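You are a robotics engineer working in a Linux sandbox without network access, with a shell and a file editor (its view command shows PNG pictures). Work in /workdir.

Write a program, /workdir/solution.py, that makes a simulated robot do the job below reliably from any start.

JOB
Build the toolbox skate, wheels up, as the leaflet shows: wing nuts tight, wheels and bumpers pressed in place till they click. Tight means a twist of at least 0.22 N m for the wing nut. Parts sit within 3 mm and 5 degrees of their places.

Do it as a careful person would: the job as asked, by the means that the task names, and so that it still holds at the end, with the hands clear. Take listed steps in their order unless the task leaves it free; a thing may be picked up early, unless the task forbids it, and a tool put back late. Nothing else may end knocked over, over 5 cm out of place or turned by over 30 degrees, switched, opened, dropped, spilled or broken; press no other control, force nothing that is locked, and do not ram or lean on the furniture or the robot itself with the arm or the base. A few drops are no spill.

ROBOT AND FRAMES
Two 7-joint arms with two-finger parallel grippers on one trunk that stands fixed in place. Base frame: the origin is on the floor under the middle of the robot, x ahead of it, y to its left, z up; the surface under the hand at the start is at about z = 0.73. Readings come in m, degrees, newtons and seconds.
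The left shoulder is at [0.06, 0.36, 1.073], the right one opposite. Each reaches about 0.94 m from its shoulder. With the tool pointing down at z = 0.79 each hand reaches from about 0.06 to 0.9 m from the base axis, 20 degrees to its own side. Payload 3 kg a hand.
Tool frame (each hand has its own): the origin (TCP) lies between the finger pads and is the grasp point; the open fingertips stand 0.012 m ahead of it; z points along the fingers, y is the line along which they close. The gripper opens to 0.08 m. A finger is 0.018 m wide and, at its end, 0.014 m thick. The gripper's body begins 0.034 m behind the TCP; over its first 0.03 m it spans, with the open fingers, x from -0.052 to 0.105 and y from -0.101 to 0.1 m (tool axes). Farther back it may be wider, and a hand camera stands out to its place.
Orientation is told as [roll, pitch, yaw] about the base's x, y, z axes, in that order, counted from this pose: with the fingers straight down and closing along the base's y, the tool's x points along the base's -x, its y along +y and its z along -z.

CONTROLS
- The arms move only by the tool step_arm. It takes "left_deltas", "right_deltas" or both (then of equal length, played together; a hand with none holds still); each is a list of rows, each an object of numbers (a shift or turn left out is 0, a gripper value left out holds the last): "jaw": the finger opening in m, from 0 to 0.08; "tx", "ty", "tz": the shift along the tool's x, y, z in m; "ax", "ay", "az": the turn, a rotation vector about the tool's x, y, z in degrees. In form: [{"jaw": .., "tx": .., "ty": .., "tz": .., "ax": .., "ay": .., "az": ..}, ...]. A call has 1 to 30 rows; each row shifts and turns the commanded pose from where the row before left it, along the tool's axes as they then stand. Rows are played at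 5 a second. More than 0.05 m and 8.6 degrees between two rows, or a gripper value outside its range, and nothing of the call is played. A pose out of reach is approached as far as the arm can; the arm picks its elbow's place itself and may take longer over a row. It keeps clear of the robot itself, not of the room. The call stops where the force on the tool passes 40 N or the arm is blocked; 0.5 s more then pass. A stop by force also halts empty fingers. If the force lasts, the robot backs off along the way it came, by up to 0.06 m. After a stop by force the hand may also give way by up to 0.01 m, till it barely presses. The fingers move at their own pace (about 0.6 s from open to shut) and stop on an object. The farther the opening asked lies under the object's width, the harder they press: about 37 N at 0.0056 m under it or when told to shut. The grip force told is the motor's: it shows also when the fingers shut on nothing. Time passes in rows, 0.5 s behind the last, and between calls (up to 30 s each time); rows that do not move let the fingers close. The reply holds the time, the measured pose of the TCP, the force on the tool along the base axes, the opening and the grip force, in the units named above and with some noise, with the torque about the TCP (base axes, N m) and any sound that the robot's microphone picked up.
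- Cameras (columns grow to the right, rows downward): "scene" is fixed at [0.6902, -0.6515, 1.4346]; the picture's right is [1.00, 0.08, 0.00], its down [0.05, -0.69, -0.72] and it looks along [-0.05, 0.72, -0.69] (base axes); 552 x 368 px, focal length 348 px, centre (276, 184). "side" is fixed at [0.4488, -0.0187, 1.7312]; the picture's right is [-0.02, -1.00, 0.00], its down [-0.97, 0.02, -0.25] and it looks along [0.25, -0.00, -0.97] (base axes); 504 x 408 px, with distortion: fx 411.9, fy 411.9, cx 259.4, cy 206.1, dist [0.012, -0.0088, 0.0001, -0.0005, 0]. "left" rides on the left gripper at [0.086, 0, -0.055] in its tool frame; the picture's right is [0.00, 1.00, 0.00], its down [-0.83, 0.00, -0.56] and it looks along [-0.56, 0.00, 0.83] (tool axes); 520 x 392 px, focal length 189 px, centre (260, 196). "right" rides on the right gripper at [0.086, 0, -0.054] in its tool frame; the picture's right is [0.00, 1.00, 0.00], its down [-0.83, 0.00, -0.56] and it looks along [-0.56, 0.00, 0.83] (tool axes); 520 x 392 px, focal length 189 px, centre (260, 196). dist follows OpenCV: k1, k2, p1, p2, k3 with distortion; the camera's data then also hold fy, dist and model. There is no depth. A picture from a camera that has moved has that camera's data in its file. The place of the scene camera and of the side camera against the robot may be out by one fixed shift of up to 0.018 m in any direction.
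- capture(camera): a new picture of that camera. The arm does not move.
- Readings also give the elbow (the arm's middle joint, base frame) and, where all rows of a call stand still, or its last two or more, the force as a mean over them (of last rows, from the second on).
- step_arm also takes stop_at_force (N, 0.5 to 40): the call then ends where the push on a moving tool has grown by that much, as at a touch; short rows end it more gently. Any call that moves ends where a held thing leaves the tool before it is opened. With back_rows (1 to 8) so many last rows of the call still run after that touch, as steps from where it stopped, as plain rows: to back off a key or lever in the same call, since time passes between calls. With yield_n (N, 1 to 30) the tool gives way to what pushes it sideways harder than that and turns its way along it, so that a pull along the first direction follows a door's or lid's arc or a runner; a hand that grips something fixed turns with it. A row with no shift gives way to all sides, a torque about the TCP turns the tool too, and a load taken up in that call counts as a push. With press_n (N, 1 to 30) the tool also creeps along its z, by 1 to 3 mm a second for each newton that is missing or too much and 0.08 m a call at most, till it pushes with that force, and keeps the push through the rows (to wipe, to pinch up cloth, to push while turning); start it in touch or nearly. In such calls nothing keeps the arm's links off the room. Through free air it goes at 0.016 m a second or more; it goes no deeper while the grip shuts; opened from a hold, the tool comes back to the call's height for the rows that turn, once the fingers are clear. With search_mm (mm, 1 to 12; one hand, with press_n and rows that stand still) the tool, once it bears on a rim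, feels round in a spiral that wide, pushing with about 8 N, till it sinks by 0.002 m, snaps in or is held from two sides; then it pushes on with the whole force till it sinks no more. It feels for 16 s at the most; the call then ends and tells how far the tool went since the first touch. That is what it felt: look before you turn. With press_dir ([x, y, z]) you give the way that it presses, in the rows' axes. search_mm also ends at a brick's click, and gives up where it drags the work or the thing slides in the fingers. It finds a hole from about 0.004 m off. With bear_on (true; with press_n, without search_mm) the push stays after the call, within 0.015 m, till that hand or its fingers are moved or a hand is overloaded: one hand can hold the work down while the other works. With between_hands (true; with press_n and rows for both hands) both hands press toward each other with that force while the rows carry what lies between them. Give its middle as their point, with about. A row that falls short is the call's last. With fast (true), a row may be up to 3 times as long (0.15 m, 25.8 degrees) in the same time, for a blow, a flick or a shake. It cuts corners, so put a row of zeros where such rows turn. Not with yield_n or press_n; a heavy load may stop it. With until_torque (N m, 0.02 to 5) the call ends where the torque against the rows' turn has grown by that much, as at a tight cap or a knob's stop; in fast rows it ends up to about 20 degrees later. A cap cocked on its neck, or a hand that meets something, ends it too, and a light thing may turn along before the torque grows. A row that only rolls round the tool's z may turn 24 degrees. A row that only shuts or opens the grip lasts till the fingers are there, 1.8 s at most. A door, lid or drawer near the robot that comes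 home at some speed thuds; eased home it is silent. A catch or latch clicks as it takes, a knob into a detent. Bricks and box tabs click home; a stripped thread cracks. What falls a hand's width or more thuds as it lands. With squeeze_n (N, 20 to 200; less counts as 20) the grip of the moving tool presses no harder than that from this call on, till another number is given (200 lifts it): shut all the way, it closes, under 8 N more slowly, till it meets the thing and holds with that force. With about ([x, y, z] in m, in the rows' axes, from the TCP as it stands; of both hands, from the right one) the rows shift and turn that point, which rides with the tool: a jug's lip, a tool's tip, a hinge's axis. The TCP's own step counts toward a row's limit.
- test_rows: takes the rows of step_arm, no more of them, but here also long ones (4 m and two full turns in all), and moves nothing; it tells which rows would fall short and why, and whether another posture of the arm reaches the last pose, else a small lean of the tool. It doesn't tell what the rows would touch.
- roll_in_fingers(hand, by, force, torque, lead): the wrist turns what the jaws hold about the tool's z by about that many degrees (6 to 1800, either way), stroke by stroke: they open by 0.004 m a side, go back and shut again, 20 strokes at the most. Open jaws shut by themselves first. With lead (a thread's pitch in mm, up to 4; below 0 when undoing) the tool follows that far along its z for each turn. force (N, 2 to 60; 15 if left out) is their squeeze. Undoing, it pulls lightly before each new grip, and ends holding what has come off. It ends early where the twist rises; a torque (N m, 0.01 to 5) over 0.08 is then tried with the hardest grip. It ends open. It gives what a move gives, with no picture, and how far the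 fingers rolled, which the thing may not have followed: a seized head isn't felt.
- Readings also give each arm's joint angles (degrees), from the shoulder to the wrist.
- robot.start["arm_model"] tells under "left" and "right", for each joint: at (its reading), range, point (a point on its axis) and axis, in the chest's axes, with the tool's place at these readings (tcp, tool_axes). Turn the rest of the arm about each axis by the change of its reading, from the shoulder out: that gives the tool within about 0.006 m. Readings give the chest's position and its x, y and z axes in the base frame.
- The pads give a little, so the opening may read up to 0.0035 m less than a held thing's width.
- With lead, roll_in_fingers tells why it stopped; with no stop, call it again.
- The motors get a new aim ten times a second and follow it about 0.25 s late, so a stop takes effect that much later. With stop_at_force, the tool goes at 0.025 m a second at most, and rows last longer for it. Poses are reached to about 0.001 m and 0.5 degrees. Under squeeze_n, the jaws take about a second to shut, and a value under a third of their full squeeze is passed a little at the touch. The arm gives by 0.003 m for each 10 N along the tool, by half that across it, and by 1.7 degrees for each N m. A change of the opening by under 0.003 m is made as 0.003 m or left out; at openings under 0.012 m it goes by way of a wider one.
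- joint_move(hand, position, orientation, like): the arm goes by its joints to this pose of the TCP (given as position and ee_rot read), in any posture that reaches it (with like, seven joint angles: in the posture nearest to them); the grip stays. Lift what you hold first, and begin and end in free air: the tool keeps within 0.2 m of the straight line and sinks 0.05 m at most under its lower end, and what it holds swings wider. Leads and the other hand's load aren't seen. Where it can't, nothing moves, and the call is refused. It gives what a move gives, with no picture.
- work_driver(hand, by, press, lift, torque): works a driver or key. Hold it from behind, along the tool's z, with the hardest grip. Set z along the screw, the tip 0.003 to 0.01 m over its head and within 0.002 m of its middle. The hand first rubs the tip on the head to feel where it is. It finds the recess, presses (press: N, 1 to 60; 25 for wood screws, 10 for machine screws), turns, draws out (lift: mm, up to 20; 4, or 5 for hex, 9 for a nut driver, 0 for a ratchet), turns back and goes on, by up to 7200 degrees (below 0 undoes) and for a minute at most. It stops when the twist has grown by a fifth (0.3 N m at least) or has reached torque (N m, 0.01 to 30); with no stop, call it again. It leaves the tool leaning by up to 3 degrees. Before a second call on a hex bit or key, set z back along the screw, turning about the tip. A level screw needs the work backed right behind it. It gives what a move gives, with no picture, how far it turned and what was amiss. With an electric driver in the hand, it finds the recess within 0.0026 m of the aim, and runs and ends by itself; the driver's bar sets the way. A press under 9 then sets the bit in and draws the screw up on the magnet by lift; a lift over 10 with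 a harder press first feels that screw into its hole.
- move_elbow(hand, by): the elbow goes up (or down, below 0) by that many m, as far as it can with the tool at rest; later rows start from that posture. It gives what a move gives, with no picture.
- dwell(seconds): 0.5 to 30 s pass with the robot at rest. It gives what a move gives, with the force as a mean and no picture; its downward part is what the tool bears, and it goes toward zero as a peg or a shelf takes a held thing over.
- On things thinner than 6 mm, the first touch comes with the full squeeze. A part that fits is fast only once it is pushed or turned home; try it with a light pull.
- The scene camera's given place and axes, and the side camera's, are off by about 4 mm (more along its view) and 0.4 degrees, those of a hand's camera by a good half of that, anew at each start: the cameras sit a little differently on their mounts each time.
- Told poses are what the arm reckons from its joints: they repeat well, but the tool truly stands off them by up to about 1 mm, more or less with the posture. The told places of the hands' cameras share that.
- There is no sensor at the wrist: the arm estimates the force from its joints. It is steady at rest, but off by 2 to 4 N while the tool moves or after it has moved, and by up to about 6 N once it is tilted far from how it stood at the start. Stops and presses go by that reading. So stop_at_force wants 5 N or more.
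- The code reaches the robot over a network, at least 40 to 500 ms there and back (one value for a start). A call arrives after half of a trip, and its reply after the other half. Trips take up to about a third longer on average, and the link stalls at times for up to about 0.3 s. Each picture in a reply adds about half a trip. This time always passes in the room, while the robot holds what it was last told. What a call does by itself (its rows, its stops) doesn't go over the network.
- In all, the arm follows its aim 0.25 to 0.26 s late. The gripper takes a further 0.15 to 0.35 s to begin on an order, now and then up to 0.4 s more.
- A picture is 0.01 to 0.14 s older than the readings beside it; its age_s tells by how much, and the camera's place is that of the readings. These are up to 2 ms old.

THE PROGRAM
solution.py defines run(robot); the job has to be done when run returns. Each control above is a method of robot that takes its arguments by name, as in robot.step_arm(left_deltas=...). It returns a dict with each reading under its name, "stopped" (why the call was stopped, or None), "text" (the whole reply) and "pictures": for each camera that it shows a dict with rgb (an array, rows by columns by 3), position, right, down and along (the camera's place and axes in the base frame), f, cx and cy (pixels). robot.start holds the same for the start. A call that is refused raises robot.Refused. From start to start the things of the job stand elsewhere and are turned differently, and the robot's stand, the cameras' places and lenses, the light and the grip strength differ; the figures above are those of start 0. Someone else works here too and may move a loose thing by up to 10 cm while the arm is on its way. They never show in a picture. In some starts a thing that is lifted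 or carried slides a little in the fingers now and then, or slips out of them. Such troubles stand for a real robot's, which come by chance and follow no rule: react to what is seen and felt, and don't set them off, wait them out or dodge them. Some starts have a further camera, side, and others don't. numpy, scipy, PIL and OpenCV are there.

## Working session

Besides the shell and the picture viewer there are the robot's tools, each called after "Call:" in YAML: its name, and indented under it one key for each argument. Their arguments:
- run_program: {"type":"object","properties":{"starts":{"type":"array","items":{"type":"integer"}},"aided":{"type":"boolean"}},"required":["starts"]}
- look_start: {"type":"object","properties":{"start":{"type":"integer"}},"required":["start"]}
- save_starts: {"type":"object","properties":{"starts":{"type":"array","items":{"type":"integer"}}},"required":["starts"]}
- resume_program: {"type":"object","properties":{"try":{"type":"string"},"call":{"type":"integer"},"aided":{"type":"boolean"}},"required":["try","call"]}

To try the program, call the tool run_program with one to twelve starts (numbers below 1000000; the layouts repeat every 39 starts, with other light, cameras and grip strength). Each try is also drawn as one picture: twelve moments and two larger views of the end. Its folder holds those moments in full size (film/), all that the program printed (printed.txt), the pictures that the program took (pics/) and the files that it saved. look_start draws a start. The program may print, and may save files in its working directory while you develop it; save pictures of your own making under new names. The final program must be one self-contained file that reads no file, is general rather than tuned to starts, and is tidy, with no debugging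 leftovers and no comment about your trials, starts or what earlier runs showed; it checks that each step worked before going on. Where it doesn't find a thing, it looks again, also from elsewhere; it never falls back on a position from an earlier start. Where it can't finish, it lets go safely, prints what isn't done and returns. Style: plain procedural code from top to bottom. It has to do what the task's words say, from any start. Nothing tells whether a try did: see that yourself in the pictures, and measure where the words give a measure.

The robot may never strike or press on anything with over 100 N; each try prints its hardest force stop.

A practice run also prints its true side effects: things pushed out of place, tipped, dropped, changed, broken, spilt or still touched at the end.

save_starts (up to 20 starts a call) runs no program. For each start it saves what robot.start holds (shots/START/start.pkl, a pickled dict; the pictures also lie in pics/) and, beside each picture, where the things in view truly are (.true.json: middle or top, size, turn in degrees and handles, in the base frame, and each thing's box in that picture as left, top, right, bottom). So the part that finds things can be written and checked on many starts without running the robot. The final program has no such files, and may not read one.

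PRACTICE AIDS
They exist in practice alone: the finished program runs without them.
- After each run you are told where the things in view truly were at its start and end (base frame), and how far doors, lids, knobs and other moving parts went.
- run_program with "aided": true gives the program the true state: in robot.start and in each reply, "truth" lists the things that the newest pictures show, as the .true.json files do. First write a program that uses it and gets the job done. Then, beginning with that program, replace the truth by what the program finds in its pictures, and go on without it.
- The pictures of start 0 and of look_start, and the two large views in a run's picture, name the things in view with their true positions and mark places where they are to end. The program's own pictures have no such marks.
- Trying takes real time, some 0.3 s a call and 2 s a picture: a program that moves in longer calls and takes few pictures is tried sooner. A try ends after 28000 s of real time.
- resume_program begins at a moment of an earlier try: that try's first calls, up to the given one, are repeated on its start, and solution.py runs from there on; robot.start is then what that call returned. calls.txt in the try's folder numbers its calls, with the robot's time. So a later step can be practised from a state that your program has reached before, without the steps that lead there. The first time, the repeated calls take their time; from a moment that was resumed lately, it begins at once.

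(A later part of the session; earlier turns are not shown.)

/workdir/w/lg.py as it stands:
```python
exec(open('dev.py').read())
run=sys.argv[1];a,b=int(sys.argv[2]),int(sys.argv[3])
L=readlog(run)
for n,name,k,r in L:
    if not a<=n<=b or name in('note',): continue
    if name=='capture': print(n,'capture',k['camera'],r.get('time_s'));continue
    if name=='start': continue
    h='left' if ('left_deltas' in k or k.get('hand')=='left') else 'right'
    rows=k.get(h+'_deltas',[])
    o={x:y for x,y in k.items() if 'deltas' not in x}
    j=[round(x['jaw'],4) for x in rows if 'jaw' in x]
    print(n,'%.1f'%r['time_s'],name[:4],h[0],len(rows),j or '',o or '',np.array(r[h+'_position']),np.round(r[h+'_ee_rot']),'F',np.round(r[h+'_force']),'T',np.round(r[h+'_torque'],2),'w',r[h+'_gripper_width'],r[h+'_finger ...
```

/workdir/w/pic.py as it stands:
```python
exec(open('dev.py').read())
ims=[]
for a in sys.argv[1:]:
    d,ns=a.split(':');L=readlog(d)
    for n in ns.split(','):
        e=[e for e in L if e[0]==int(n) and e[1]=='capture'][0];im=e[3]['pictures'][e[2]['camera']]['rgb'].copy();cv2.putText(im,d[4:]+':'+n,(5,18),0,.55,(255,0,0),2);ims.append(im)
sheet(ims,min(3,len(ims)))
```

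```bash
cd /workdir/w; python3 lg.py 015_start80 373 391 j | cut -c1-215; python3 lg.py 015_start113 353 363 j| cut -c1-215;  python3 pic.py 015_start80:374,381,386,392,443,447
```

```text
373 1110.8 step r 1   [ 0.6841 -0.1256  0.8149] [ -0.  -4. 180.] F [-1.  0.  0.] T [ 0.16 -0.14 -0.13] w 0.0486 30.8 J [   8   43   14   95  -10   48 -154]  
374 capture right None
375 1112.0 step r 1   [ 0.6859 -0.1251  0.815 ] [  1.  -4. 179.] F [-2.  0. -1.] T [-0.01 -0.13  0.01] w 0.0486 29.7 J [   9   43   13   95  -11   48 -153]  
376 1112.9 step r 1   [ 0.6852 -0.1264  0.8155] [ -0.  -4. 180.] F [-2.  0. -1.] T [ 0.16 -0.01 -0.35] w 0.0486 30.1 J [   8   43   14   95  -11   48 -154]  
377 1113.7 step r 1   [ 0.6857 -0.1254  0.8154] [ -0.  -4. 180.] F [-2. -0. -1.] T [ 0.07  0.02 -0.23] w 0.0486 30.2 J [   8   43   14   95  -11   48 -154]  
378 1116.3 step r 14  {'stop_at_force': 8} [ 0.6844 -0.1258  0.7937] [ -0.  -4. 180.] F [-6.  1. -0.] T [-0.11 -0.16 -0.03] w 0.0486 30.0 J [   8   45   14   94  -11   46 -153] stopped in row 10 (right hand): the fo
379 1117.3 step r 2   [ 0.6862 -0.1252  0.8058] [  0.  -4. 179.] F [-1. -1. -1.] T [ 0.16 -0.19 -0.09] w 0.0486 29.9 J [   8   44   14   95  -11   46 -153]  
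380 1118.2 step r 1   [ 0.6856 -0.1239  0.8149] [  0.  -4. 180.] F [-2.  1. -2.] T [ 0.02 -0.16  0.08] w 0.0486 30.1 J [   8   43   14   95  -11   47 -153]  
381 capture right None
382 1119.4 step r 1   [ 0.6861 -0.1254  0.8158] [  0.  -4. 180.] F [-2.  1. -1.] T [ 0.11 -0.35  0.21] w 0.0486 29.9 J [   8   43   14   95  -11   47 -153]  
383 1121.7 step r 14  {'stop_at_force': 8} [ 0.6861 -0.1249  0.8005] [ -0.  -4. 180.] F [-2.  1. -0.] T [ 0.1  -0.3   0.08] w 0.0486 29.7 J [   8   44   14   95  -12   46 -153] stopped in row 8 (right hand): the for
384 1122.5 step r 1   [ 0.6868 -0.1252  0.8056] [   0.   -4. -180.] F [-2.  0. -1.] T [-0.01 -0.16  0.06] w 0.0486 30.0 J [   8   44   14   94  -12   47 -153]  
385 1123.5 step r 1   [ 0.6852 -0.1246  0.8146] [  0.  -4. 179.] F [-1.  0. -2.] T [ 0.09 -0.1  -0.13] w 0.0486 30.4 J [   8   43   14   96  -12   46 -152]  
386 capture right None
387 1124.8 step r 1   [ 0.6851 -0.1246  0.8151] [ -0.  -3. 180.] F [-2.  1. -1.] T [-0.03 -0.29 -0.24] w 0.0486 30.1 J [   8   43   14   96  -11   46 -153]  
388 1125.7 step r 1   [ 0.6853 -0.126   0.8148] [  0.  -3. 180.] F [-2.  1. -1.] T [-0.03 -0.2  -0.11] w 0.0486 29.3 J [   8   42   14   96  -12   45 -153]  
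389 1129.4 step r 14  {'stop_at_force': 8} [ 0.6837 -0.1254  0.7762] [  0.  -3. 180.] F [0. 1. 1.] T [-0.01  0.08  0.24] w 0.0486 30.0 J [   9   47   13   95  -13   43 -152] stopped in row 14 (right hand): the force
390 1131.5 step r 9  {'stop_at_force': 22} [ 0.6827 -0.1252  0.7764] [  0.  -3. 180.] F [-6.  1.  5.] T [-0.05  0.09  0.07] w 0.0486 30.4 J [   8   47   13   95  -13   43 -152] stopped in row 7 (right hand): the for
391 1134.6 step r 6 [0.062]  [ 0.685  -0.1263  0.8206] [  0.  -3. 180.] F [-3.  0. -0.] T [ 0.16 -0.2   0.07] w 0.0616 0.1 J [   7   42   15   96  -12   46 -152]  
353 1009.9 step l 1   [ 0.6304 -0.0744  0.8146] [  0.  -5. 179.] F [-3. -1. -2.] T [ 0.23 -0.43  0.08] w 0.0486 31.2 J [  31   51    8   79   -3   54 -143]  
354 capture left None
355 1013.4 step l 14  {'stop_at_force': 8} [ 0.6313 -0.0751  0.7895] [  0.  -5. 180.] F [ 1. -0. -1.] T [ 0.2  -0.22  0.01] w 0.0486 31.0 J [  32   54    6   78   -2   53 -143] stopped in row 11 (left hand): the for
356 1014.5 step l 2   [ 0.6283 -0.0744  0.8036] [ -0.  -5. 179.] F [-1. -2. -2.] T [ 0.34 -0.27 -0.3 ] w 0.0485 31.0 J [  32   52    6   79   -3   54 -143]  
357 1015.5 step l 1   [ 0.63   -0.0736  0.8145] [ -0.  -6. 179.] F [-3. -2. -1.] T [ 0.38 -0.44 -0.24] w 0.0485 31.0 J [  32   51    7   79   -2   55 -143]  
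358 capture left None
359 1016.8 step l 1   [ 0.6308 -0.075   0.8152] [  0.  -6. 179.] F [-3. -2. -2.] T [ 0.32 -0.43 -0.13] w 0.0485 30.9 J [  31   51    7   78   -2   55 -143]  
360 1017.7 step l 1   [ 0.6304 -0.0739  0.8147] [ -0.  -6. 179.] F [-3. -1. -0.] T [ 0.26 -0.56 -0.12] w 0.0485 30.5 J [  32   51    7   78   -2   56 -143]  
361 1018.7 step l 1   [ 0.6306 -0.075   0.8147] [  0.  -6. 179.] F [-3. -3. -1.] T [ 0.39 -0.42 -0.09] w 0.0485 30.9 J [  31   51    7   78   -2   55 -144]  
362 1022.2 step l 14  {'stop_at_force': 8} [ 0.6316 -0.0748  0.7764] [  0.  -6. 179.] F [ 1. -2.  2.] T [ 0.35 -0.29  0.26] w 0.0486 30.8 J [  31   56    7   76   -3   53 -143]  
363 1024.5 step l 10  {'stop_at_force': 22} [ 0.6326 -0.0747  0.7764] [  0.  -6. 179.] F [-1.  1. -1.] T [ 0.12 -0.29  0.17] w 0.0486 31.2 J [  31   56    7   76   -3   53 -143] stopped in row 8 (left hand): the for
```

View /workdir/w/m.png

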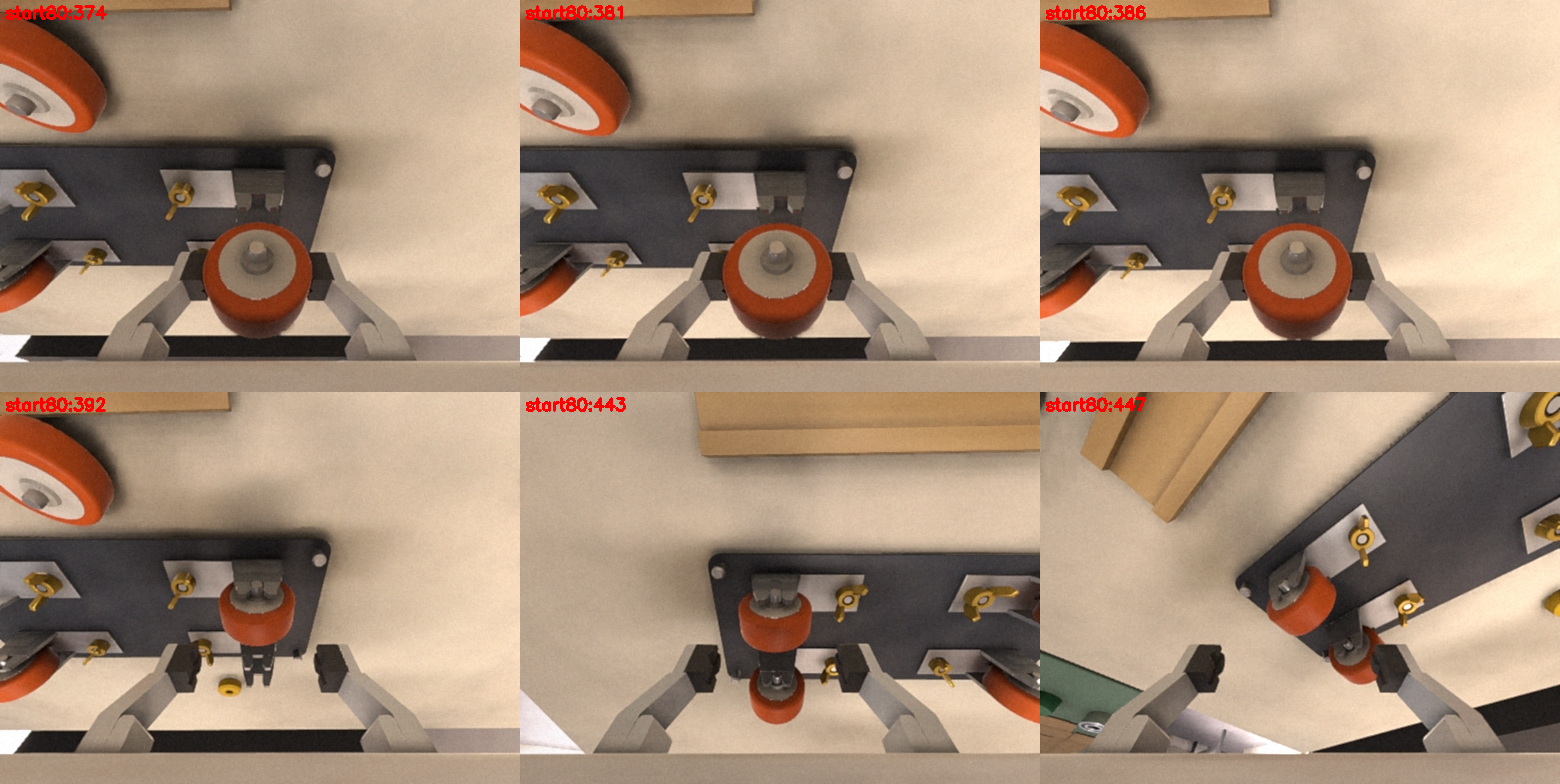

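```bash
cd /workdir; wc -l src/*; cat w/build.sh; cat src/g_handle.py
```

```text
  209 src/a_shapes.py
  254 src/b_vision.py
  279 src/c_find.py
  115 src/d_room.py
  342 src/e_move.py
  292 src/f_plan.py
  393 src/g_handle.py
   86 src/h_run.py
 1970 total
#!/bin/bash
# build.sh tail-files...
cd /workdir; cat src/[a-y]_*.py > solution.py
for f in "$@"; do cat $f >> solution.py; done
python3 -m py_compile solution.py && wc -l solution.py


# ---------------------------------------------------------------- taking and setting down

def note(*words):
    pass


def nearby(point, without=None, within=0.25):
    """The parts near a point, which may hide what lies behind them."""
    return [(kind, pose) for kind, pose in known_parts(without) if norm(middle_of(kind, pose) - point) < within]


def in_front(view, kind, pose, without=None):
    """A copy of the view without what stands between the camera and this part."""
    eye, middle = camera(view)[:3, 3], middle_of(kind, pose)
    foot = apply(pose, SHAPES[kind]["corners"])[:, 2].min()
    solids = [corners for other, at in nearby(middle, without) if norm(middle_of(other, at) - middle) > 5 * MM
              for corners in solids_at(other, at)
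              if corners[:, 2].max() > foot + 2 * MM and norm(corners.mean(0) - eye) < norm(middle - eye)]
    return dict(view, clear=view["clear"] & ~silhouette(view, solids, 2))


def refind(part, view):
    """Fits a loose part afresh in a near view. Tells whether it is still about where it was."""
    kind, pose = part["kind"], part["pose"]
    view = in_front(view, kind, pose, part)
    level = kind != "wheel" and tilt_of(squared(kind, pose)) < 2
    pivot = frame(middle_of(kind, pose))
    turned = [pivot @ frame(yaw=yaw) @ inv(pivot) @ pose for yaw in range(-12, 13, 4)]
    score, pose = best_fit(kind, turned, [view], 8, 1, (4, 4, 0.3, 0.3, 0.3, 6) if level else (4, 4, 0.7, 4, 4, 5), 2)
    note("refind", kind, score, (middle_of(kind, pose) - middle_of(kind, part["pose"])) / MM, angle(pose, part["pose"]))
    if score > SURE:
        part.update(pose=pose, score=score)
    return score > SURE


def forget(part):
    """Strikes a part off the list; it is then looked for where it last was."""
    state["loose"] = [other for other in state["loose"] if other is not part]
    state["lost"] = (part["kind"], middle_of(part["kind"], part["pose"]))


def take(plan):
    """Hovers over the part, looks at it once more, and grips it."""
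    hand, part, (_, pose, opening) = plan["hand"], plan["part"], plan["take"]
    kind, choice = part["kind"], state["grips"][part["kind"]][plan["grip"]]
    room = make_room(things_about(part))
    least = min(clearance(hand, pose[None], hand_boxes(opening), room)[0] - 2.5 * MM, -0.5 * MM)
    travel(hand, backed(pose, 0.05), max(opening, 0.028))
    if not refind(part, look(hand)):
        forget(part)
        raise Failed(f"the {kind} is not where it was seen")
    poses = squared(kind, part["pose"]) @ SYMMETRIES[kind] @ choice["pose"]
    poses = poses[(angle(poses, pose) < 25) & (abs(poses[:, 2, 1]) < choice["slant"] + 0.03)]
    poses = poses[np.argsort(angle(poses, pose) + 30 * abs(poses[:, 2, 1]))]
    poses = poses[(clearance(hand, poses, hand_boxes(opening), room) > least) & (posture(hand, poses)[0] < FULL_STRETCH + 1 * MM)]
    if not len(poses):
        raise Failed(f"the grip does not suit the {kind} as it lies")
    pose = poses[0]
    if opening < 0.028:
        set_jaws(hand, opening)
    settle(hand, backed(pose, 0.05), 2.5 * MM)
    rows = rows_along(straight(tool(hand), backed(pose, 0.045), 0.005) + straight(backed(pose, 0.045), pose, 0.005)[1:])
    forget(part)
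    if play(hand, rows, stop_at_force=10) and distance(tool(hand), pose) > 2 * MM:
        note("met", (tool(hand) - pose)[:3, 3] / MM, state["reply"][hand + "_force"])
        move(hand, backed(pose, 0.05), 0.02)
        raise Failed(f"the fingers met something over the {kind}")
    settle(hand, pose, 1.3 * MM)
    set_jaws(hand, 0)
    note("grip", kind, opening_of(hand) / MM, state["reply"][hand + "_finger_force"], (tool(hand) - pose)[:3, 3] / MM)
    width = opening_of(hand) if choice["rough"] else choice["width"]
    if not holding(hand, width):
        let_go(hand, opening)
        raise Failed(f"the jaws missed the {kind}")
    state["lost"] = None
    state["held"] = dict(hand=hand, kind=kind, width=width, opening=opening, number=plan["grip"], grip=choice["held"],
                         rough=choice["rough"], tries=0)


def held_pose():
    return tool(state["held"]["hand"]) @ inv(state["held"]["grip"])


def check_hold():
    held = state["held"]
    if not holding(held["hand"], held["width"]):
        raise Failed(f"the {held['kind']} has left the fingers")


def measure_grip(view):
    """Measures how the held part sits in the fingers, since it may have slid down or tipped."""
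    check_hold()
    held = state["held"]
    kind, at = held["kind"], view["tool"]
    ahead = unit(np.cross(at[:3, 1], (0, 0, 1)))
    axes = np.eye(4)
    axes[:3, :3] = np.c_[ahead, at[:3, 1], np.cross(ahead, at[:3, 1])]
    squeeze = np.clip(1 - (view["opening"] + 1.5 * MM) / held["width"], 0, 0.2) if kind == "bumper" else 0
    squash = np.diag([1 + 0.25 * squeeze, 1 - squeeze, 1, 1])
    in_tool = inv(held["grip"]) @ squash
    view = in_front(view, kind, at @ in_tool)
    spin = 12 if kind == "wing nut" else 0.3
    depth = kind != "bumper"  # The size of squashed rubber in the picture says little of its distance.
    reaches = (5, 4, 3, 2, 1.5)
    expected = at @ in_tool
    pose = fit(kind, expected, [view], (2, 1, 0.5 * depth, 0.3, 0.7, spin), reaches, axes)
    score = support(kind, pose, [view], False)
    tipped = [at @ frame(pitch=pitch) @ in_tool for pitch in range(-42, 43, 6) if kind == "fork" or abs(pitch) < 25]
    starts = match(kind, tipped, [view], 12, 1, np.array([ahead * depth, axes[:3, 2]]))[:3]
    slid = [fit(kind, start, [view], (3 * depth, 1, 3, 0.3, 6, spin), reaches, axes) for start in [pose] + starts]
    other_score, other = max(((support(kind, other, [view], False), other) for other in slid), key=lambda item: item[0])
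    show = lambda p: np.r_[axes[:3, :3].T @ (p - expected)[:3, 3] / MM, Rotation.from_matrix((inv(axes) @ p @ inv(expected) @ axes)[:3, :3]).as_rotvec(degrees=True)]
    note("in hand", kind, score, show(pose), other_score, show(other))
    if other_score > score + 0.06:
        score, pose = other_score, other
    if score > 0.45:
        held["grip"] = squash @ inv(pose) @ at


def aligned(kind, target, near):
    """The tool pose, nearest to a planned one, that brings the held part to the target."""
    turns = [frame(yaw=yaw) for yaw in np.arange(0, 360, 0.5)]
    if kind == "fork" or (kind == "wing nut" and tilt_of(target) > 5):
        turns = SYMMETRIES[kind]
    elif kind != "wing nut":
        turns += [frame(roll=180) @ turn for turn in turns]
    poses = target @ np.array(turns) @ state["held"]["grip"]
    return poses[angle(poses, near).argmin()]


def let_go(hand, opening):
    """Opens the jaws and draws the hand back."""
    state["held"] = None
    rows = rows_along(straight(tool(hand), backed(tool(hand), 0.045), 0.015))
    play(hand, [{"jaw": float(min(opening, 0.08))}] + rows + [{}])


def lower(hand, goal, beyond, force, step=1 * MM):
    """Goes down toward a pose, and a little beyond, till it bears. Tells how far over the pose it then is."""
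    move(hand, raised(goal, -beyond), step, stop_at_force=force)
    if state["held"]:
        check_hold()
    return tool(hand)[2, 3] - goal[2, 3]


def resists_pull(hand, by):
    """Pulls upward with about 2 N for each mm. Tells whether the held part stays down, and eases off if so."""
    low = tool(hand)
    stopped = move(hand, raised(low, by), 2 * MM)
    check_hold()
    note("pulled", (tool(hand) - low)[2, 3] / MM, state["reply"][hand + "_force"])
    stays = tool(hand)[2, 3] - low[2, 3] < 0.4 * by
    if stays and not stopped:
        move(hand, raised(tool(hand), -by), 4 * MM)
    return stays


def set_down(plan):
    """Lowers the held part onto the table and lets go. If it lies other than planned, it is looked for."""
    hand, held, (_, planned, opening) = plan["hand"], state["held"], plan["put"]
    kind, room = held["kind"], make_room(things_about())
    travel(hand, over_things(planned[None], hand_boxes(opening, held), room, 0.016)[0])
    if not held["rough"]:
        measure_grip(look(hand))
    goal = aligned(kind, plan["release"], planned)
    able = (not held["rough"] and np.isfinite(strain(hand, goal[None])[0])
            and clearance(hand, goal[None], hand_boxes(opening), room)[0] > -2 * MM)
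    goal = goal if able else planned
    settle(hand, over_things(goal[None], hand_boxes(opening, held), room, 0.009)[0], 2 * MM)
    over = lower(hand, goal, 5 * MM, 5, 1 * MM)
    note("set down", kind, able, over / MM)
    let_go(hand, max(opening, opening_of(hand) + 7 * MM))
    if able and abs(over) < 6 * MM:
        state["loose"].append(dict(kind=kind, pose=plan["rest"], score=1))
    else:
        state["lost"] = (kind, middle_of(kind, plan["rest"]))


# ---------------------------------------------------------------- mounting

THREAD_PITCH = 1.25 * MM
WING_ROOM = 42 * MM
TIGHT = 0.62  # N m as read: the twist asked for, and the most that the reading is off by
ENTRY = {"fork": 13.5 * MM, "wing nut": 10 * MM, "wheel": 12.5 * MM, "bumper": 12.3 * MM}
TOP = {"wheel": 25 * MM, "bumper": 7 * MM}  # over the middle of the parts that click


def deck_seen(view):
    """The deck as it lies against this hand here; the arm's own small errors change with its posture."""
    things = nearby(view["tool"][:3, 3], within=0.4)
    if state["held"]:
        things.append((state["held"]["kind"], view["tool"] @ inv(state["held"]["grip"])))
    view = hiding(view, things)
    deck = fit("deck", state["deck"], [view], (2, 2, 0.4, 0.05, 0.05, 0.2))
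    if edge_support(view, "deck", deck)[0] < 0.35:
        deck = best_fit("deck", [state["deck"] @ frame(yaw=yaw) for yaw in range(-6, 7, 2)], [view], 20, 2,
                        (4, 4, 0.4, 0.05, 0.05, 2), 2, False)[1]
        deck = state["deck"] = deck if edge_support(view, "deck", deck)[0] > 0.5 else state["deck"]
    note("deck", edge_support(view, "deck", deck), (inv(state["deck"]) @ deck)[:3, 3] / MM)
    return deck


def aim(plan):
    """Hovers over the place and sights part and deck. Gives the tool's pose with the part seated."""
    hand, kind = plan["hand"], state["held"]["kind"]
    hover = 0.04 if kind == "wheel" else ENTRY[kind] + 0.012
    goal = aligned(kind, state["deck"] @ PLACES[kind][plan["place"]], plan["put"][1])
    if distance(tool(hand), goal) > hover + 0.01 or angle(tool(hand), goal) > 10:
        travel(hand, raised(goal, hover))
    for _ in range(3):
        settle(hand, raised(goal, hover), 2.5 * MM)
        view = look(hand)
        measure_grip(view)
        before, goal = goal, aligned(kind, deck_seen(view) @ PLACES[kind][plan["place"]], plan["put"][1])
        if (clearance(hand, goal[None], hand_boxes(state["held"]["width"]), make_room(things_about()))[0] < -2.5 * MM
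                or angle(goal, plan["put"][1]) > (8 if kind == "wing nut" else 35)):
            raise Failed(f"the {kind} has slid too far in the fingers")
        if distance(before, goal) < 4 * MM and angle(before, goal) < 4:
            break
    settle(hand, raised(goal, hover if kind == "wheel" else ENTRY[kind] + 4 * MM), 0.6 * MM)
    return goal


def feel_in(hand, goal, force=10):
    """Feels round for the hole from where the part bears. Gives the goal as that has shifted it."""
    play(hand, [{}], press_n=force, search_mm=3, press_dir=(-tool(hand)[2, :3]).tolist())
    note("search", (tool(hand) - goal)[:3, 3] / MM, state["reply"]["stopped"], state["heard"])
    check_hold()
    return shifted(goal, (tool(hand) - goal)[:3, 3] * (1, 1, 0))


def seat_fork(hand, goal):
    over = lower(hand, goal, 4 * MM, 9, 2 * MM)
    note("fork over", over / MM)
    for _ in range(2):
        if over > 2.5 * MM:
            goal = feel_in(hand, goal)
            over = tool(hand)[2, 3] - goal[2, 3]
    return over < 2.5 * MM


def clicked():
    return "snap" in state["heard"] or "click" in state["heard"]


def push_home(hand, kind, place):
    """Pushes a part that rests on its catch down with the shut fingertips, till it clicks."""
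    part = deck_seen(look(hand)) @ PLACES[kind][place]
    goal = tool(hand)
    tip = np.array([-9 * np.clip(goal[2, 0] / 0.1, -1, 1), 0, 12]) * MM
    goal[:3, 3] = part[:3, 3] + (0, 0, TOP[kind]) - goal[:3, :3] @ tip
    set_jaws(hand, 0)
    settle(hand, raised(goal, ENTRY[kind] + 3 * MM), 1 * MM)
    for force in (8, 26, 33):
        if not clicked():
            over = lower(hand, goal, 16 * MM, force, 1 * MM)
            note("push", force, over / MM, state["heard"], state["reply"][hand + "_force"], state["reply"]["stopped"])
    move(hand, raised(goal, 0.035), 0.015)
    set_jaws(hand, 0.05)


def press_in(hand, goal):
    if not clicked():
        over = lower(hand, goal, 12 * MM, 22, 1.5 * MM)
        note("press", over / MM, state["heard"], state["reply"][hand + "_force"])
    return clicked() or tool(hand)[2, 3] - goal[2, 3] < 8 * MM


def seat_wheel(hand, goal):
    over = lower(hand, goal, 0, 8, 3 * MM)
    note("wheel over", over / MM)
    return over < 8 * MM and press_in(hand, goal)


def seat_bumper(hand, goal):
    over = lower(hand, goal, 0, 13, 1.5 * MM)
    note("bumper over", over / MM, opening_of(hand) / MM)
    if over > 6 * MM and not clicked():
        goal = feel_in(hand, goal, 13)
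    return (clicked() or tool(hand)[2, 3] - goal[2, 3] < 6 * MM) and press_in(hand, goal)


def turned_about(pose, centre, degrees):
    """The pose turned clockwise, as seen from above, about a vertical line."""
    return frame(centre, yaw=-degrees) @ frame(-centre) @ pose


def turn_rows(degrees, pace):
    count = int(np.ceil(abs(degrees) / pace))
    return [{"az": float(degrees / count)}] * count


def tighten(hand, stud):
    """Runs a started nut down in half turns, in the middle of the wrist's range, till it resists the twist."""
    seat = state["deck"] @ PLACES["wing nut"][0]
    height = np.clip(held_pose()[2, 3] - seat[2, 3], 0, 8 * MM)
    spin = state["reply"][hand + "_joint angles"][6] - np.mean(state["spin range"][hand])
    last = yaw_of(tool(hand)) - 90 - spin * state["spin sense"][hand]
    level = (seat @ GRIPS["wing nut"][0]["pose"])[2, 3] + height
    set_jaws(hand, WING_ROOM)
    settle(hand, frame(np.r_[stud[:2], level], yaw=yaw_of(tool(hand)) + 180) @ DOWN, 0.6 * MM)
    for _ in range(24):
        left = (yaw_of(tool(hand)) - last + 90) % 360 - 90
        rows = [{"jaw": WING_ROOM}]
        if left < 60:
            sink = float(np.clip(height, 0, THREAD_PITCH / 2))
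            rows += turn_rows(-180, 22.5) + [{"tz": sink}]
            left, height = left + 180, height - sink
        play(hand, rows + [{"jaw": 0}])
        if not 10 * MM < opening_of(hand) < 38 * MM:
            break
        stopped = play(hand, turn_rows(left, 22.5 if height > 2.5 * MM else 8), until_torque=0.5)
        note("stroke", left, height / MM, state["reply"][hand + "_torque"][2], opening_of(hand) / MM, state["reply"][hand + "_force"], bool(stopped))
        for _ in range(6 if stopped else 0):
            if state["reply"][hand + "_torque"][2] < TIGHT:
                play(hand, turn_rows(8, 4) + [{}] * 2)
                note("tight", state["reply"][hand + "_torque"][2])
        if state["reply"][hand + "_torque"][2] >= TIGHT:
            return
    let_go(hand, WING_ROOM)
    state["lost"] = ("wing nut", stud)
    raise Failed("the wing nut did not get tight")


def seat_nut(hand, goal):
    """Sets the nut on its stud and gives it half a turn; if a light pull then finds it caught, tightens it."""
    over = lower(hand, goal, -5 * MM, 6)
    note("nut over", over / MM)
    if over > 9.5 * MM:
        feel_in(hand, goal, 8)
    start, stud = tool(hand), held_pose()[:3, 3]
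    stopped = play(hand, rows_along([turned_about(start, stud, degrees) for degrees in np.linspace(0, 180, 24)]), press_n=6)
    low = tool(hand)
    note("nut turned", stopped, (low[2, 3] - goal[2, 3]) / MM, state["reply"][hand + "_force"])
    if not resists_pull(hand, 8 * MM):
        play(hand, [{"tz": -0.015}] + turn_rows(-max(angle(start, low), 1), 22.5))
        return False
    tighten(hand, (start + low)[:3, 3] / 2 if angle(start, low) > 170 else stud)
    return True


def shows_seated(view, kind, place):
    target = deck_seen(view) @ PLACES[kind][place]
    poses = target @ SPINS[:12 if kind == "wing nut" else 1]
    score, pose = best_fit(kind, poses, [in_front(view, kind, target)], 9, 1, (4, 4, 0, 0, 0, 8), 2, False)
    note("seat", kind, score, (pose - target)[:3, 3] / MM)
    return score > 0.45 and distance(pose, target) < 2.5 * MM


def mount(plan):
    """Brings the held part to its place, seats it, lets go and checks it in a picture."""
    hand, kind, place = plan["hand"], state["held"]["kind"], plan["place"]
    seat = {"fork": seat_fork, "wing nut": seat_nut, "wheel": seat_wheel, "bumper": seat_bumper}[kind]
    for _ in range(3):
        goal = aim(plan)
        state["heard"] = ""
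        if seat(hand, goal):
            break
        move(hand, raised(goal, 0.03), 0.01)
    else:
        raise Failed(f"the {kind} did not go in")
    let_go(hand, plan["put"][2])
    point = middle_of(kind, state["deck"] @ PLACES[kind][place])
    state["lost"] = (kind, point)
    if kind in TOP and not clicked():
        push_home(hand, kind, place)
        if not clicked():
            raise Failed(f"the {kind} did not click")
    state["mounted"][kind].append(place)
    if not (shows_seated(look(hand), kind, place) or any(shows_seated(view, kind, place) for view in views_of(point, 0.1, 2))):
        state["mounted"][kind].remove(place)
        raise Failed(f"the {kind} does not sit in its place")
    state["lost"] = None


def stays_fast(hand):
    """A part taken from about its place may be fast there already; if so, it is finished there and left."""
    held = state["held"]
    kind, pose = held["kind"], held_pose()
    for place in set(range(4)) - set(state["mounted"][kind]):
        off = (pose - state["deck"] @ PLACES[kind][place])[:3, 3]
        if norm(off[:2]) < 4 * MM and off[2] < ENTRY[kind] and resists_pull(hand, (8 if kind == "wing nut" else 4) * MM):
            if kind == "wing nut":
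                tighten(hand, pose[:3, 3])
            let_go(hand, max(held["opening"], WING_ROOM))
            if kind in TOP:
                state["heard"] = ""
                push_home(hand, kind, place)
            state["mounted"][kind].append(place)
            return True
    return False
```

```bash
cd /workdir; cat src/h_run.py; cat src/e_move.py
```

```text
# ---------------------------------------------------------------- the job

MOST_STEPS = 150
MOST_SEARCHES = 6


def put_aside():
    """Sets the held part down on the table, to take it afresh."""
    held = state["held"]
    plan = plan_set_down(held, held["hand"], {held["number"]: (0, None, None)}, mount_options(held["kind"]))
    if plan is None:
        raise Failed(f"no place to set the {held['kind']} down")
    set_down(plan)


def put_down_here():
    """Lowers the held part onto whatever is under it, and lets go."""
    held = state["held"]
    hand, pose = held["hand"], held_pose()
    if holding(hand, held["width"]):
        move(hand, raised(tool(hand), TABLE - pose[2, 3]), 2 * MM, stop_at_force=6)
    state["lost"] = (held["kind"], pose[:3, 3])
    let_go(hand, held["opening"])


def run_errand(plan):
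    part = plan["part"]
    note("PLAN", part["kind"], plan["hand"], plan["place"], plan["grip"], plan["cost"], middle_of(part["kind"], part["pose"]))
    try:
        take(plan)
        if not stays_fast(plan["hand"]):
            set_down(plan) if plan["place"] is None else mount(plan)
    except Failed:
        state["failures"].append((part["kind"], middle_of(part["kind"], part["pose"]), (plan["hand"], plan["grip"])))
        raise


def advance(kind):
    """Does the next thing that is needed to get a kind mounted."""
    held = state["held"]
    if held and holding(held["hand"], held["width"]) and held["tries"] < 2:
        held["tries"] += 1
        put_aside()
    elif held:
        put_down_here()
    elif state["lost"]:
        (lost, point), state["lost"] = state["lost"], None
        search(lost, np.r_[point[:2], TABLE + 0.01])
    else:
        plan = plan_next(kind) or (plan_clearing(kind) if state["searches"][kind] and not missing(kind) else None)
        if plan:
            run_errand(plan)
        else:
            note("LOOK")
            state["searches"][kind] += 1
            state["loose"] = [part for part in state["loose"] if part["kind"] != kind]
            search(kind)


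def unfinished():
    return [kind for kind in KINDS if len(state["mounted"][kind]) < 4]


def run(robot):
    if not survey(begin(robot)):
        print("Not done: the deck was not found, so nothing is mounted.")
        return
    for _ in range(MOST_STEPS):
        if not unfinished() or state["searches"][unfinished()[0]] > MOST_SEARCHES:
            break
        try:
            advance(unfinished()[0])
        except Failed as trouble:
            note("FAILED", trouble)
            print(f"Trying again: {trouble}.")
    try:
        if state["held"]:
            put_down_here()
        for hand in HANDS:
            park(hand)
    except Failed as trouble:
        print(f"The hands may not be clear: {trouble}.")
    for kind in unfinished():
        print(f"Not done: {4 - len(state['mounted'][kind])} of the 4 {kind}s are not mounted.")


# ---------------------------------------------------------------- moving

def tool(hand):
    return frame(state["reply"][hand + "_position"], *state["reply"][hand + "_ee_rot"]) @ DOWN


def opening_of(hand):
    return state["reply"][hand + "_gripper_width"]


def holding(hand, width):
    """Whether the jaws press on a thing of about this width; rubber is squashed a good deal."""
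    return (max(0.68 * width - 2 * MM, 1 * MM) < opening_of(hand) < width + 6.5 * MM
            and state["reply"][hand + "_finger_force"] > 1.5)


def command(name, **arguments):
    """Gives the robot an order that moves it; tells why that was stopped, if it was."""
    try:
        state["reply"] = getattr(state["robot"], name)(**arguments)
    except state["robot"].Refused as refusal:
        raise Failed(f"refused: {refusal}") from None
    state["heard"] += str(state["reply"].get("heard") or "")
    return state["reply"]["stopped"]


def play(hand, rows, **options):
    for first in range(0, len(rows), 30):
        stopped = command("step_arm", **{hand + "_deltas": rows[first:first + 30]}, **options)
        if stopped:
            return stopped
    return None


def rows_along(poses):
    rows = []
    for here, there in zip(poses, poses[1:]):
        step = inv(here) @ there
        values = np.r_[step[:3, 3], Rotation.from_matrix(step[:3, :3]).as_rotvec(degrees=True)]
        rows.append(dict(zip(("tx", "ty", "tz", "ax", "ay", "az"), map(float, values))))
    return rows


def straight(start, goal, step=0.04):
    """Poses from start to goal, both included."""
    turn = Rotation.from_matrix(start[:3, :3].T @ goal[:3, :3]).as_rotvec()
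    n = int(np.ceil(max(distance(start, goal) / step, angle(start, goal) / 8, 1)))
    return [shifted(start @ twist(np.r_[0, 0, 0, turn * i / n]), (goal - start)[:3, 3] * i / n) for i in range(n + 1)]


def move(hand, goal, step=0.04, **options):
    return play(hand, rows_along(straight(tool(hand), goal, step)), **options)


def settle(hand, goal, within):
    """Brings the tool to a near pose in free air. Small corrections are made short, as the joints stick and slip."""
    for _ in range(3):
        off = (goal - tool(hand))[:3, 3]
        if norm(off * (1, 1, 0.5)) < within and angle(tool(hand), goal) < 0.8:
            return
        if move(hand, shifted(goal, -unit(off) * 0.3 * norm(off) * (norm(off) < 2 * MM)), 0.02):
            raise Failed("the arm was stopped")
    if distance(tool(hand), goal) > 3 * MM or angle(tool(hand), goal) > 2:
        raise Failed("the arm fell short")


def set_jaws(hand, opening, **options):
    play(hand, [{"jaw": float(np.clip(opening, 0, 0.08))}], **options)


def leaning(z):
    """The smallest turn that takes straight down into the direction z."""
    axis = np.cross((0, 0, -1), z)
    return twist(np.r_[0, 0, 0, unit(axis) * np.arctan2(norm(axis), -z[2])])


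def crossing(start, goal, via, extra_turn, step):
    """Poses of a way between two poses over a via point; lean, spin and height change evenly."""
    spins = [inv(leaning(pose[:3, 2])) @ pose @ inv(DOWN) for pose in (start, goal)]
    first, last = (yaw_of(spin) for spin in spins)
    turn = (last - first + 180) % 360 - 180
    turn -= extra_turn * np.sign(turn)
    corners = np.array([start[:2, 3], via, goal[:2, 3]])
    marks = np.cumsum(np.r_[0, norm(np.diff(corners, axis=0), axis=1) + 1e-9])
    lean = np.degrees(np.arccos(np.clip(start[:3, 2] @ goal[:3, 2], -1, 1)))
    n = int(np.ceil(max(marks[-1] / step, abs(goal - start)[2, 3] / 0.025, np.hypot(turn, 1.1 * lean) / 7.5, 1)))
    poses = []
    for s in np.linspace(0, 1, n + 1):
        between = start + s * (goal - start)
        x, y = (np.interp(s * marks[-1], marks, values) for values in corners.T)
        poses.append(shifted(leaning(unit(between[:3, 2])) @ frame(yaw=first + s * turn) @ DOWN, (x, y, between[2, 3])))
    return np.array(poses)


def via_points(hand, start, goal, room, laden):
    """Points to pass over, the best first. A laden hand keeps to the bare table, where a fall does no harm."""
    a, b = start[:2, 3], goal[:2, 3]
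    inward = unit(state["shoulder"][hand][:2] - (a + b) / 2)
    points = (a + b) / 2 + np.outer((0, 0.06, -0.07, 0.14), inward)
    if not laden:
        return points
    ticks = np.arange(-0.28, 0.281, 0.04)
    grid = (a + b) / 2 + box(ticks, ticks, [0])[:, :2]
    harm = 1 + smooth(np.clip(room["heights"] - TABLE, 0, 0.03) / (3 * MM) + np.float32(20) * ~state["table"], 14)
    costs = 0
    for end in (a, b):
        cells = cell_of(end + (grid - end) * np.linspace(0.02, 0.98, 25)[:, None, None])
        costs = costs + harm[cells[..., 0], cells[..., 1]].mean(0) * norm(grid - end, axis=1)
    return np.vstack([grid[np.argsort(costs)[:12:2]], points])


def over_things(poses, boxes, tops, gap):
    """The poses, raised where the hand needs it to pass over things, with gentle slopes."""
    points = np.vstack([box(*(np.linspace(a, b, 2 + int((b - a) / 0.016)) for a, b in sides)) for sides in boxes])
    needed = np.array([pose[2, 3] + gap - height_over(tops, apply(pose, points)).min() for pose in poses])
    apart = abs(np.arange(len(poses)) - np.arange(len(poses))[:, None])
    heights = np.maximum(needed - 0.02 * np.maximum(apart - 1, 0), poses[:, 2, 3] - 0.025 * apart).max(1)
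    return shifted(poses, np.outer(heights - poses[:, 2, 3], (0, 0, 1)))


def plan_way(hand, start, goal, boxes, room, laden):
    """A free way from pose to pose: up, across and down. Parts are carried low and slowly."""
    spin_low, spin_high = state["spin range"][hand]
    tops = dict(heights=cv2.dilate(room["heights"], disc(4)))
    vias = via_points(hand, start, goal, room, laden)
    for gap, climb in ([(0.011, 0.07), (0.011, 1)] if laden else [(0.016, 1)]) + [(0.04, 1), (0.08, 1), (0.13, 1)]:
        for via in vias:
            for extra_turn in (0, 360):
                poses = crossing(start, goal, via, extra_turn, 0.02 if laden else 0.04)
                if laden:
                    poses[1:-1, 2, 3] = min(start[2, 3], goal[2, 3])
                poses = over_things(poses, boxes, tops, gap)
                stretch, roll, bend, spin, _ = posture(hand, poses)
                limit = max(FULL_STRETCH, stretch[0], stretch[-1]) + 1 * MM
                if (abs(np.diff(spin)).max() > 60 or stretch.max() > limit or stretch.min() < 0.235
                        or spin[1:].min() < spin_low or spin[1:].max() > spin_high
                        or bend[1:].min() < 10 or abs(roll[1:]).max() > 130
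                        or poses[:, 2, 3].max() > max(start[2, 3], goal[2, 3]) + climb):
                    continue
                if all(clearance(hand, pose[None], boxes, room)[0] > 4 * MM for pose in poses):
                    return straight(start, poses[0], 0.02), list(poses), straight(poses[-1], goal, 0.02)
    raise Failed("no free way")


def parked(hand):
    return distance(tool(hand), state["rest"][hand]) < 0.05


def travel(hand, goal, opening=None):
    """Takes the hand, and what it holds, to a pose in free air. The other hand makes room first."""
    if goal is not state["rest"][hand]:
        park(HANDS[hand == "left"])
    held = state["held"] if state["held"] and state["held"]["hand"] == hand else None
    boxes = hand_boxes(max(opening_of(hand), opening or 0), held)
    for _ in range(3):
        rows = []
        for leg in plan_way(hand, tool(hand), goal, boxes, make_room(things_about()), held is not None):
            if distance(leg[0], leg[-1]) > 0.1 * MM or len(leg) > 2 or angle(leg[0], leg[-1]) > 0.1:
                rows += rows_along(leg) + [{}]
        if opening is not None:
            rows += [{} for _ in range(5 - len(rows))]
            rows[min(2, len(rows) - 5)]["jaw"] = float(opening)
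        stopped = play(hand, rows)
        if not (stopped and "left the tool" in stopped and held and holding(hand, held["width"])):
            break
        note("still held", opening_of(hand) / MM)
    if stopped:
        raise Failed(stopped)
    if goal is not state["rest"][hand] and abs(elbow_swing(hand)) > 25:
        note("elbow", elbow_swing(hand), state["reply"][hand + "_joint angles"])
        command("move_elbow", hand=hand, by=0.3)
        note("elbow", elbow_swing(hand), state["reply"][hand + "_joint angles"], (tool(hand) - goal)[:3, 3] / MM)
    if distance(tool(hand), goal) > 0.03 or angle(tool(hand), goal) > 8:
        raise Failed("the arm fell short")


def elbow_swing(hand):
    """How far the elbow has swung aside from its highest place (degrees)."""
    shoulder = state["shoulder"][hand]
    line = unit(posture(hand, tool(hand)[None])[4][0, 1] - shoulder)
    across, elbow = unit(np.cross((0, 0, 1), line)), state["reply"][hand + "_elbow"] - shoulder
    return np.degrees(np.arctan2(elbow @ across, elbow @ np.cross(line, across)))


def wound_up(hand, limit):
    """Whether the shoulder's joints have turned against each other, as they do over many moves."""
    return abs(state["reply"][hand + "_joint angles"][2]) > limit


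def park(hand):
    """Takes an empty hand out of the way and unwinds its arm there."""
    rest = state["rest"][hand]
    if not parked(hand):
        try:
            travel(hand, rest)
        except Failed:
            move(hand, raised(tool(hand), max(TABLE + 0.16 - tool(hand)[2, 3], 0)))
    if wound_up(hand, 25) or not parked(hand):
        note("unwind", state["reply"][hand + "_joint angles"])
        command("joint_move", hand=hand, position=rest[:3, 3].tolist(), orientation=[0, 0, float(yaw_of(rest @ DOWN))],
                like=[-40, 0, 0, 140, 0, 46, -30])
        note("unwound", state["reply"][hand + "_joint angles"])
    if not parked(hand):
        raise Failed(f"the {hand} arm is in the way")


def look(hand):
    picture = state["robot"].capture(camera=hand)["pictures"][hand]
    view = make_view(picture, hand, opening_of(hand))
    if hand in state["table colour"]:
        add_colours(view)
    return view


# ---------------------------------------------------------------- looking round

def lookouts(hand, again=0):
    """Tool poses that show the deck and this hand's side of the table from four sides; others each time."""
    side = 1 if hand == "left" else -1
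    spots = [(-0.07, 0.20, 0.23, 18, 0), (0.12, 0.2, 0.19, -14, -10), (-0.03, 0.16, 0.17, 0, -85),
             (-0.12, 0.08, 0.20, 0, -185)]
    centre = np.r_[state["deck"][:2, 3], TABLE] + apply(frame(yaw=137 * again), np.array([0.04 * min(again, 3), 0, 0]))
    poses = []
    for x, y, z, pitch, yaw in spots:
        pose = frame(centre + (x, side * y, z), pitch=pitch, yaw=side * (yaw + 25 * (again % 3))) @ DOWN
        inward = unit((state["shoulder"][hand] - pose[:3, 3]) * (1, 1, 0))
        steps = np.array([shifted(pose, inward * 0.02 * i) for i in range(10)])
        poses.append(steps[np.argmin(strain(hand, steps) + np.arange(10) * 0.01)])
    return poses


def look_from(hand, poses):
    views = []
    for pose in poses:
        try:
            travel(hand, pose, 0.08)
        except Failed:
            continue
        views.append(look(hand))
    return views


def views_of(point, height, count):
    """Pictures of a point on the table from several sides, by the hand that is best placed for it."""
    hand = min(HANDS, key=lambda hand: norm(state["shoulder"][hand] - point) + 0.12 * parked(hand))
    inward = unit((state["shoulder"][hand] - point) * (1, 1, 0))
    room, boxes = make_room(things_about()), hand_boxes(0.08)
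    sights = []
    for yaw in range(0, 360, 20):
        poses = np.array([frame(np.r_[point[:2], TABLE + height + rise] + pull * inward) @ leaning((0, 0, -1) - lean * inward)
                          @ frame(yaw=yaw) @ DOWN
                          for pull, lean in ((0, 0), (0.03, 0), (0.04, 0.25), (0.08, 0.25), (0.13, 0.4)) for rise in (0, 0.04)])
        seen = (inv(poses @ state["mount"][hand]) @ np.r_[point, 1])[:, :3]
        poses = poses[(abs(seen[:, 0]) < 0.9 * seen[:, 2]) & (abs(seen[:, 1] / seen[:, 2] - 0.25) < 0.55) & (strain(hand, poses) < 4)]
        sights += list(poses[clearance(hand, poses, boxes, room) > 0.02][:1]) if len(poses) else []
    if not sights:
        return []
    eyes = unit((np.array(sights) @ state["mount"][hand])[:, :3, 3] - point)
    chosen = max(combinations(range(len(sights)), min(count, len(sights))),
                 key=lambda some: min(0.6, *(norm(eyes[i] - eyes[j]) for i, j in combinations(some, 2)), 1)
                 - sum(angle(sights[i], tool(hand)) for i in some) / 5000)
    poses = np.array(sights)[list(chosen)]
    spins = posture(hand, poses)[3]
    return look_from(hand, poses[np.argsort(spins * np.sign(spins.mean() - state["reply"][hand + "_joint angles"][6]))])


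def search(kind, around=None):
    """Looks for the missing parts of a kind: round a point, or else all over the table."""
    if around is not None:
        views = views_of(around, 0.15, 2)
    else:
        views = [view for hand in sorted(HANDS, key=parked)
                 for view in look_from(hand, lookouts(hand, state["searches"][kind]))]
        if views and support("deck", state["deck"], views, False) < 0.3:
            turned = [state["deck"] @ frame(yaw=yaw) for yaw in range(-30, 31, 3)]
            score, deck = best_fit("deck", turned, views, 110, 4, (10, 10, 0, 0, 0, 3), 2, False)
            state["deck"] = deck if score > 0.35 else state["deck"]
    views = unexplained(kind, views)
    spots = colour_spots(kind, views, 12, around) if views else []
    found = [(*fit_resting(kind, views, spot), spot) for spot in spots]
    for score, pose, spot in sorted(found, key=lambda item: -item[0])[:3 if around is not None else 8]:
        if missing(kind) <= 0:
            break
        note("spot", kind, spot, score)
        if score < 0.68 or over_deck(spot):
            near = unexplained(kind, views_of(spot, 0.085, 3))
            if len(near) < 2:
                continue
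            resting_score, resting_pose = fit_resting(kind, near, spot)
            score, pose = fit_tumbled(kind, near, spot)
            note("tumbled", resting_score, score, middle_of(kind, pose) * 1000, tilt_of(pose))
            if resting_score > score - 0.04:
                score, pose = resting_score, resting_pose
        if score > SURE:
            add_part(kind, score, pose)


def begin(robot):
    start, model = robot.start, robot.start["arm_model"]
    state.clear()
    state.update({
        "robot": robot, "reply": start, "heard": "", "held": None, "lost": None, "loose": [], "calibrated": set(),
        "deck": None, "tray": None, "leaflet": None, "table colour": {}, "failures": [], "searches": dict.fromkeys(KINDS, 0),
        "grips": {kind: list(GRIPS[kind]) for kind in KINDS},
        "clutter": np.zeros(GRID.shape[:2], bool), "table": np.ones(GRID.shape[:2], bool),
        "mounted": {kind: [] for kind in KINDS}, "mount error": {hand: np.eye(4) for hand in HANDS},
        "shoulder": {hand: np.add(model[hand]["point"][0], start["chest position"]) for hand in HANDS},
        "spin range": {hand: model[hand]["range"][6] for hand in HANDS},
        "spin sense": {hand: np.sign(model[hand]["axis"][6][2]) for hand in HANDS},
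        "rest": {hand: frame((0.42, side * 0.66, 0.98), yaw=side * 10) @ DOWN for hand, side in zip(HANDS, (1, -1))},
    })
    state["mount"] = {hand: inv(tool(hand)) @ told_camera(start["pictures"][hand]) for hand in HANDS}
    return [make_view(start["pictures"][hand], hand, opening_of(hand)) for hand in HANDS]


def survey(first_views):
    """Finds the deck, corrects both cameras on it, and finds everything else. Tells whether there is a deck."""
    state["deck"] = find_deck(first_views)
    for hand in HANDS:
        if state["deck"] is None:
            side = 1 if hand == "left" else -1
            first_views += look_from(hand, [frame((0.5, side * y, 1.02), pitch=10) @ DOWN for y in (0.3, 0.05)])
            state["deck"] = find_deck(first_views)
    if state["deck"] is None:
        return False
    views = []
    for hand in HANDS[::-1]:
        own = [view for view in first_views if view["hand"] == hand] + look_from(hand, lookouts(hand))
        calibrate(own)
        learn_table_colour(own)
        views += own
    for view in views:
        add_colours(view)
    map_table(views)
    state["tray"] = find_tray(views)
    state["leaflet"] = find_leaflet(views)
    for kind in ("fork", "wheel", "bumper", "wing nut"):
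        list_parts(kind, views)
    map_clutter()
    return True
```

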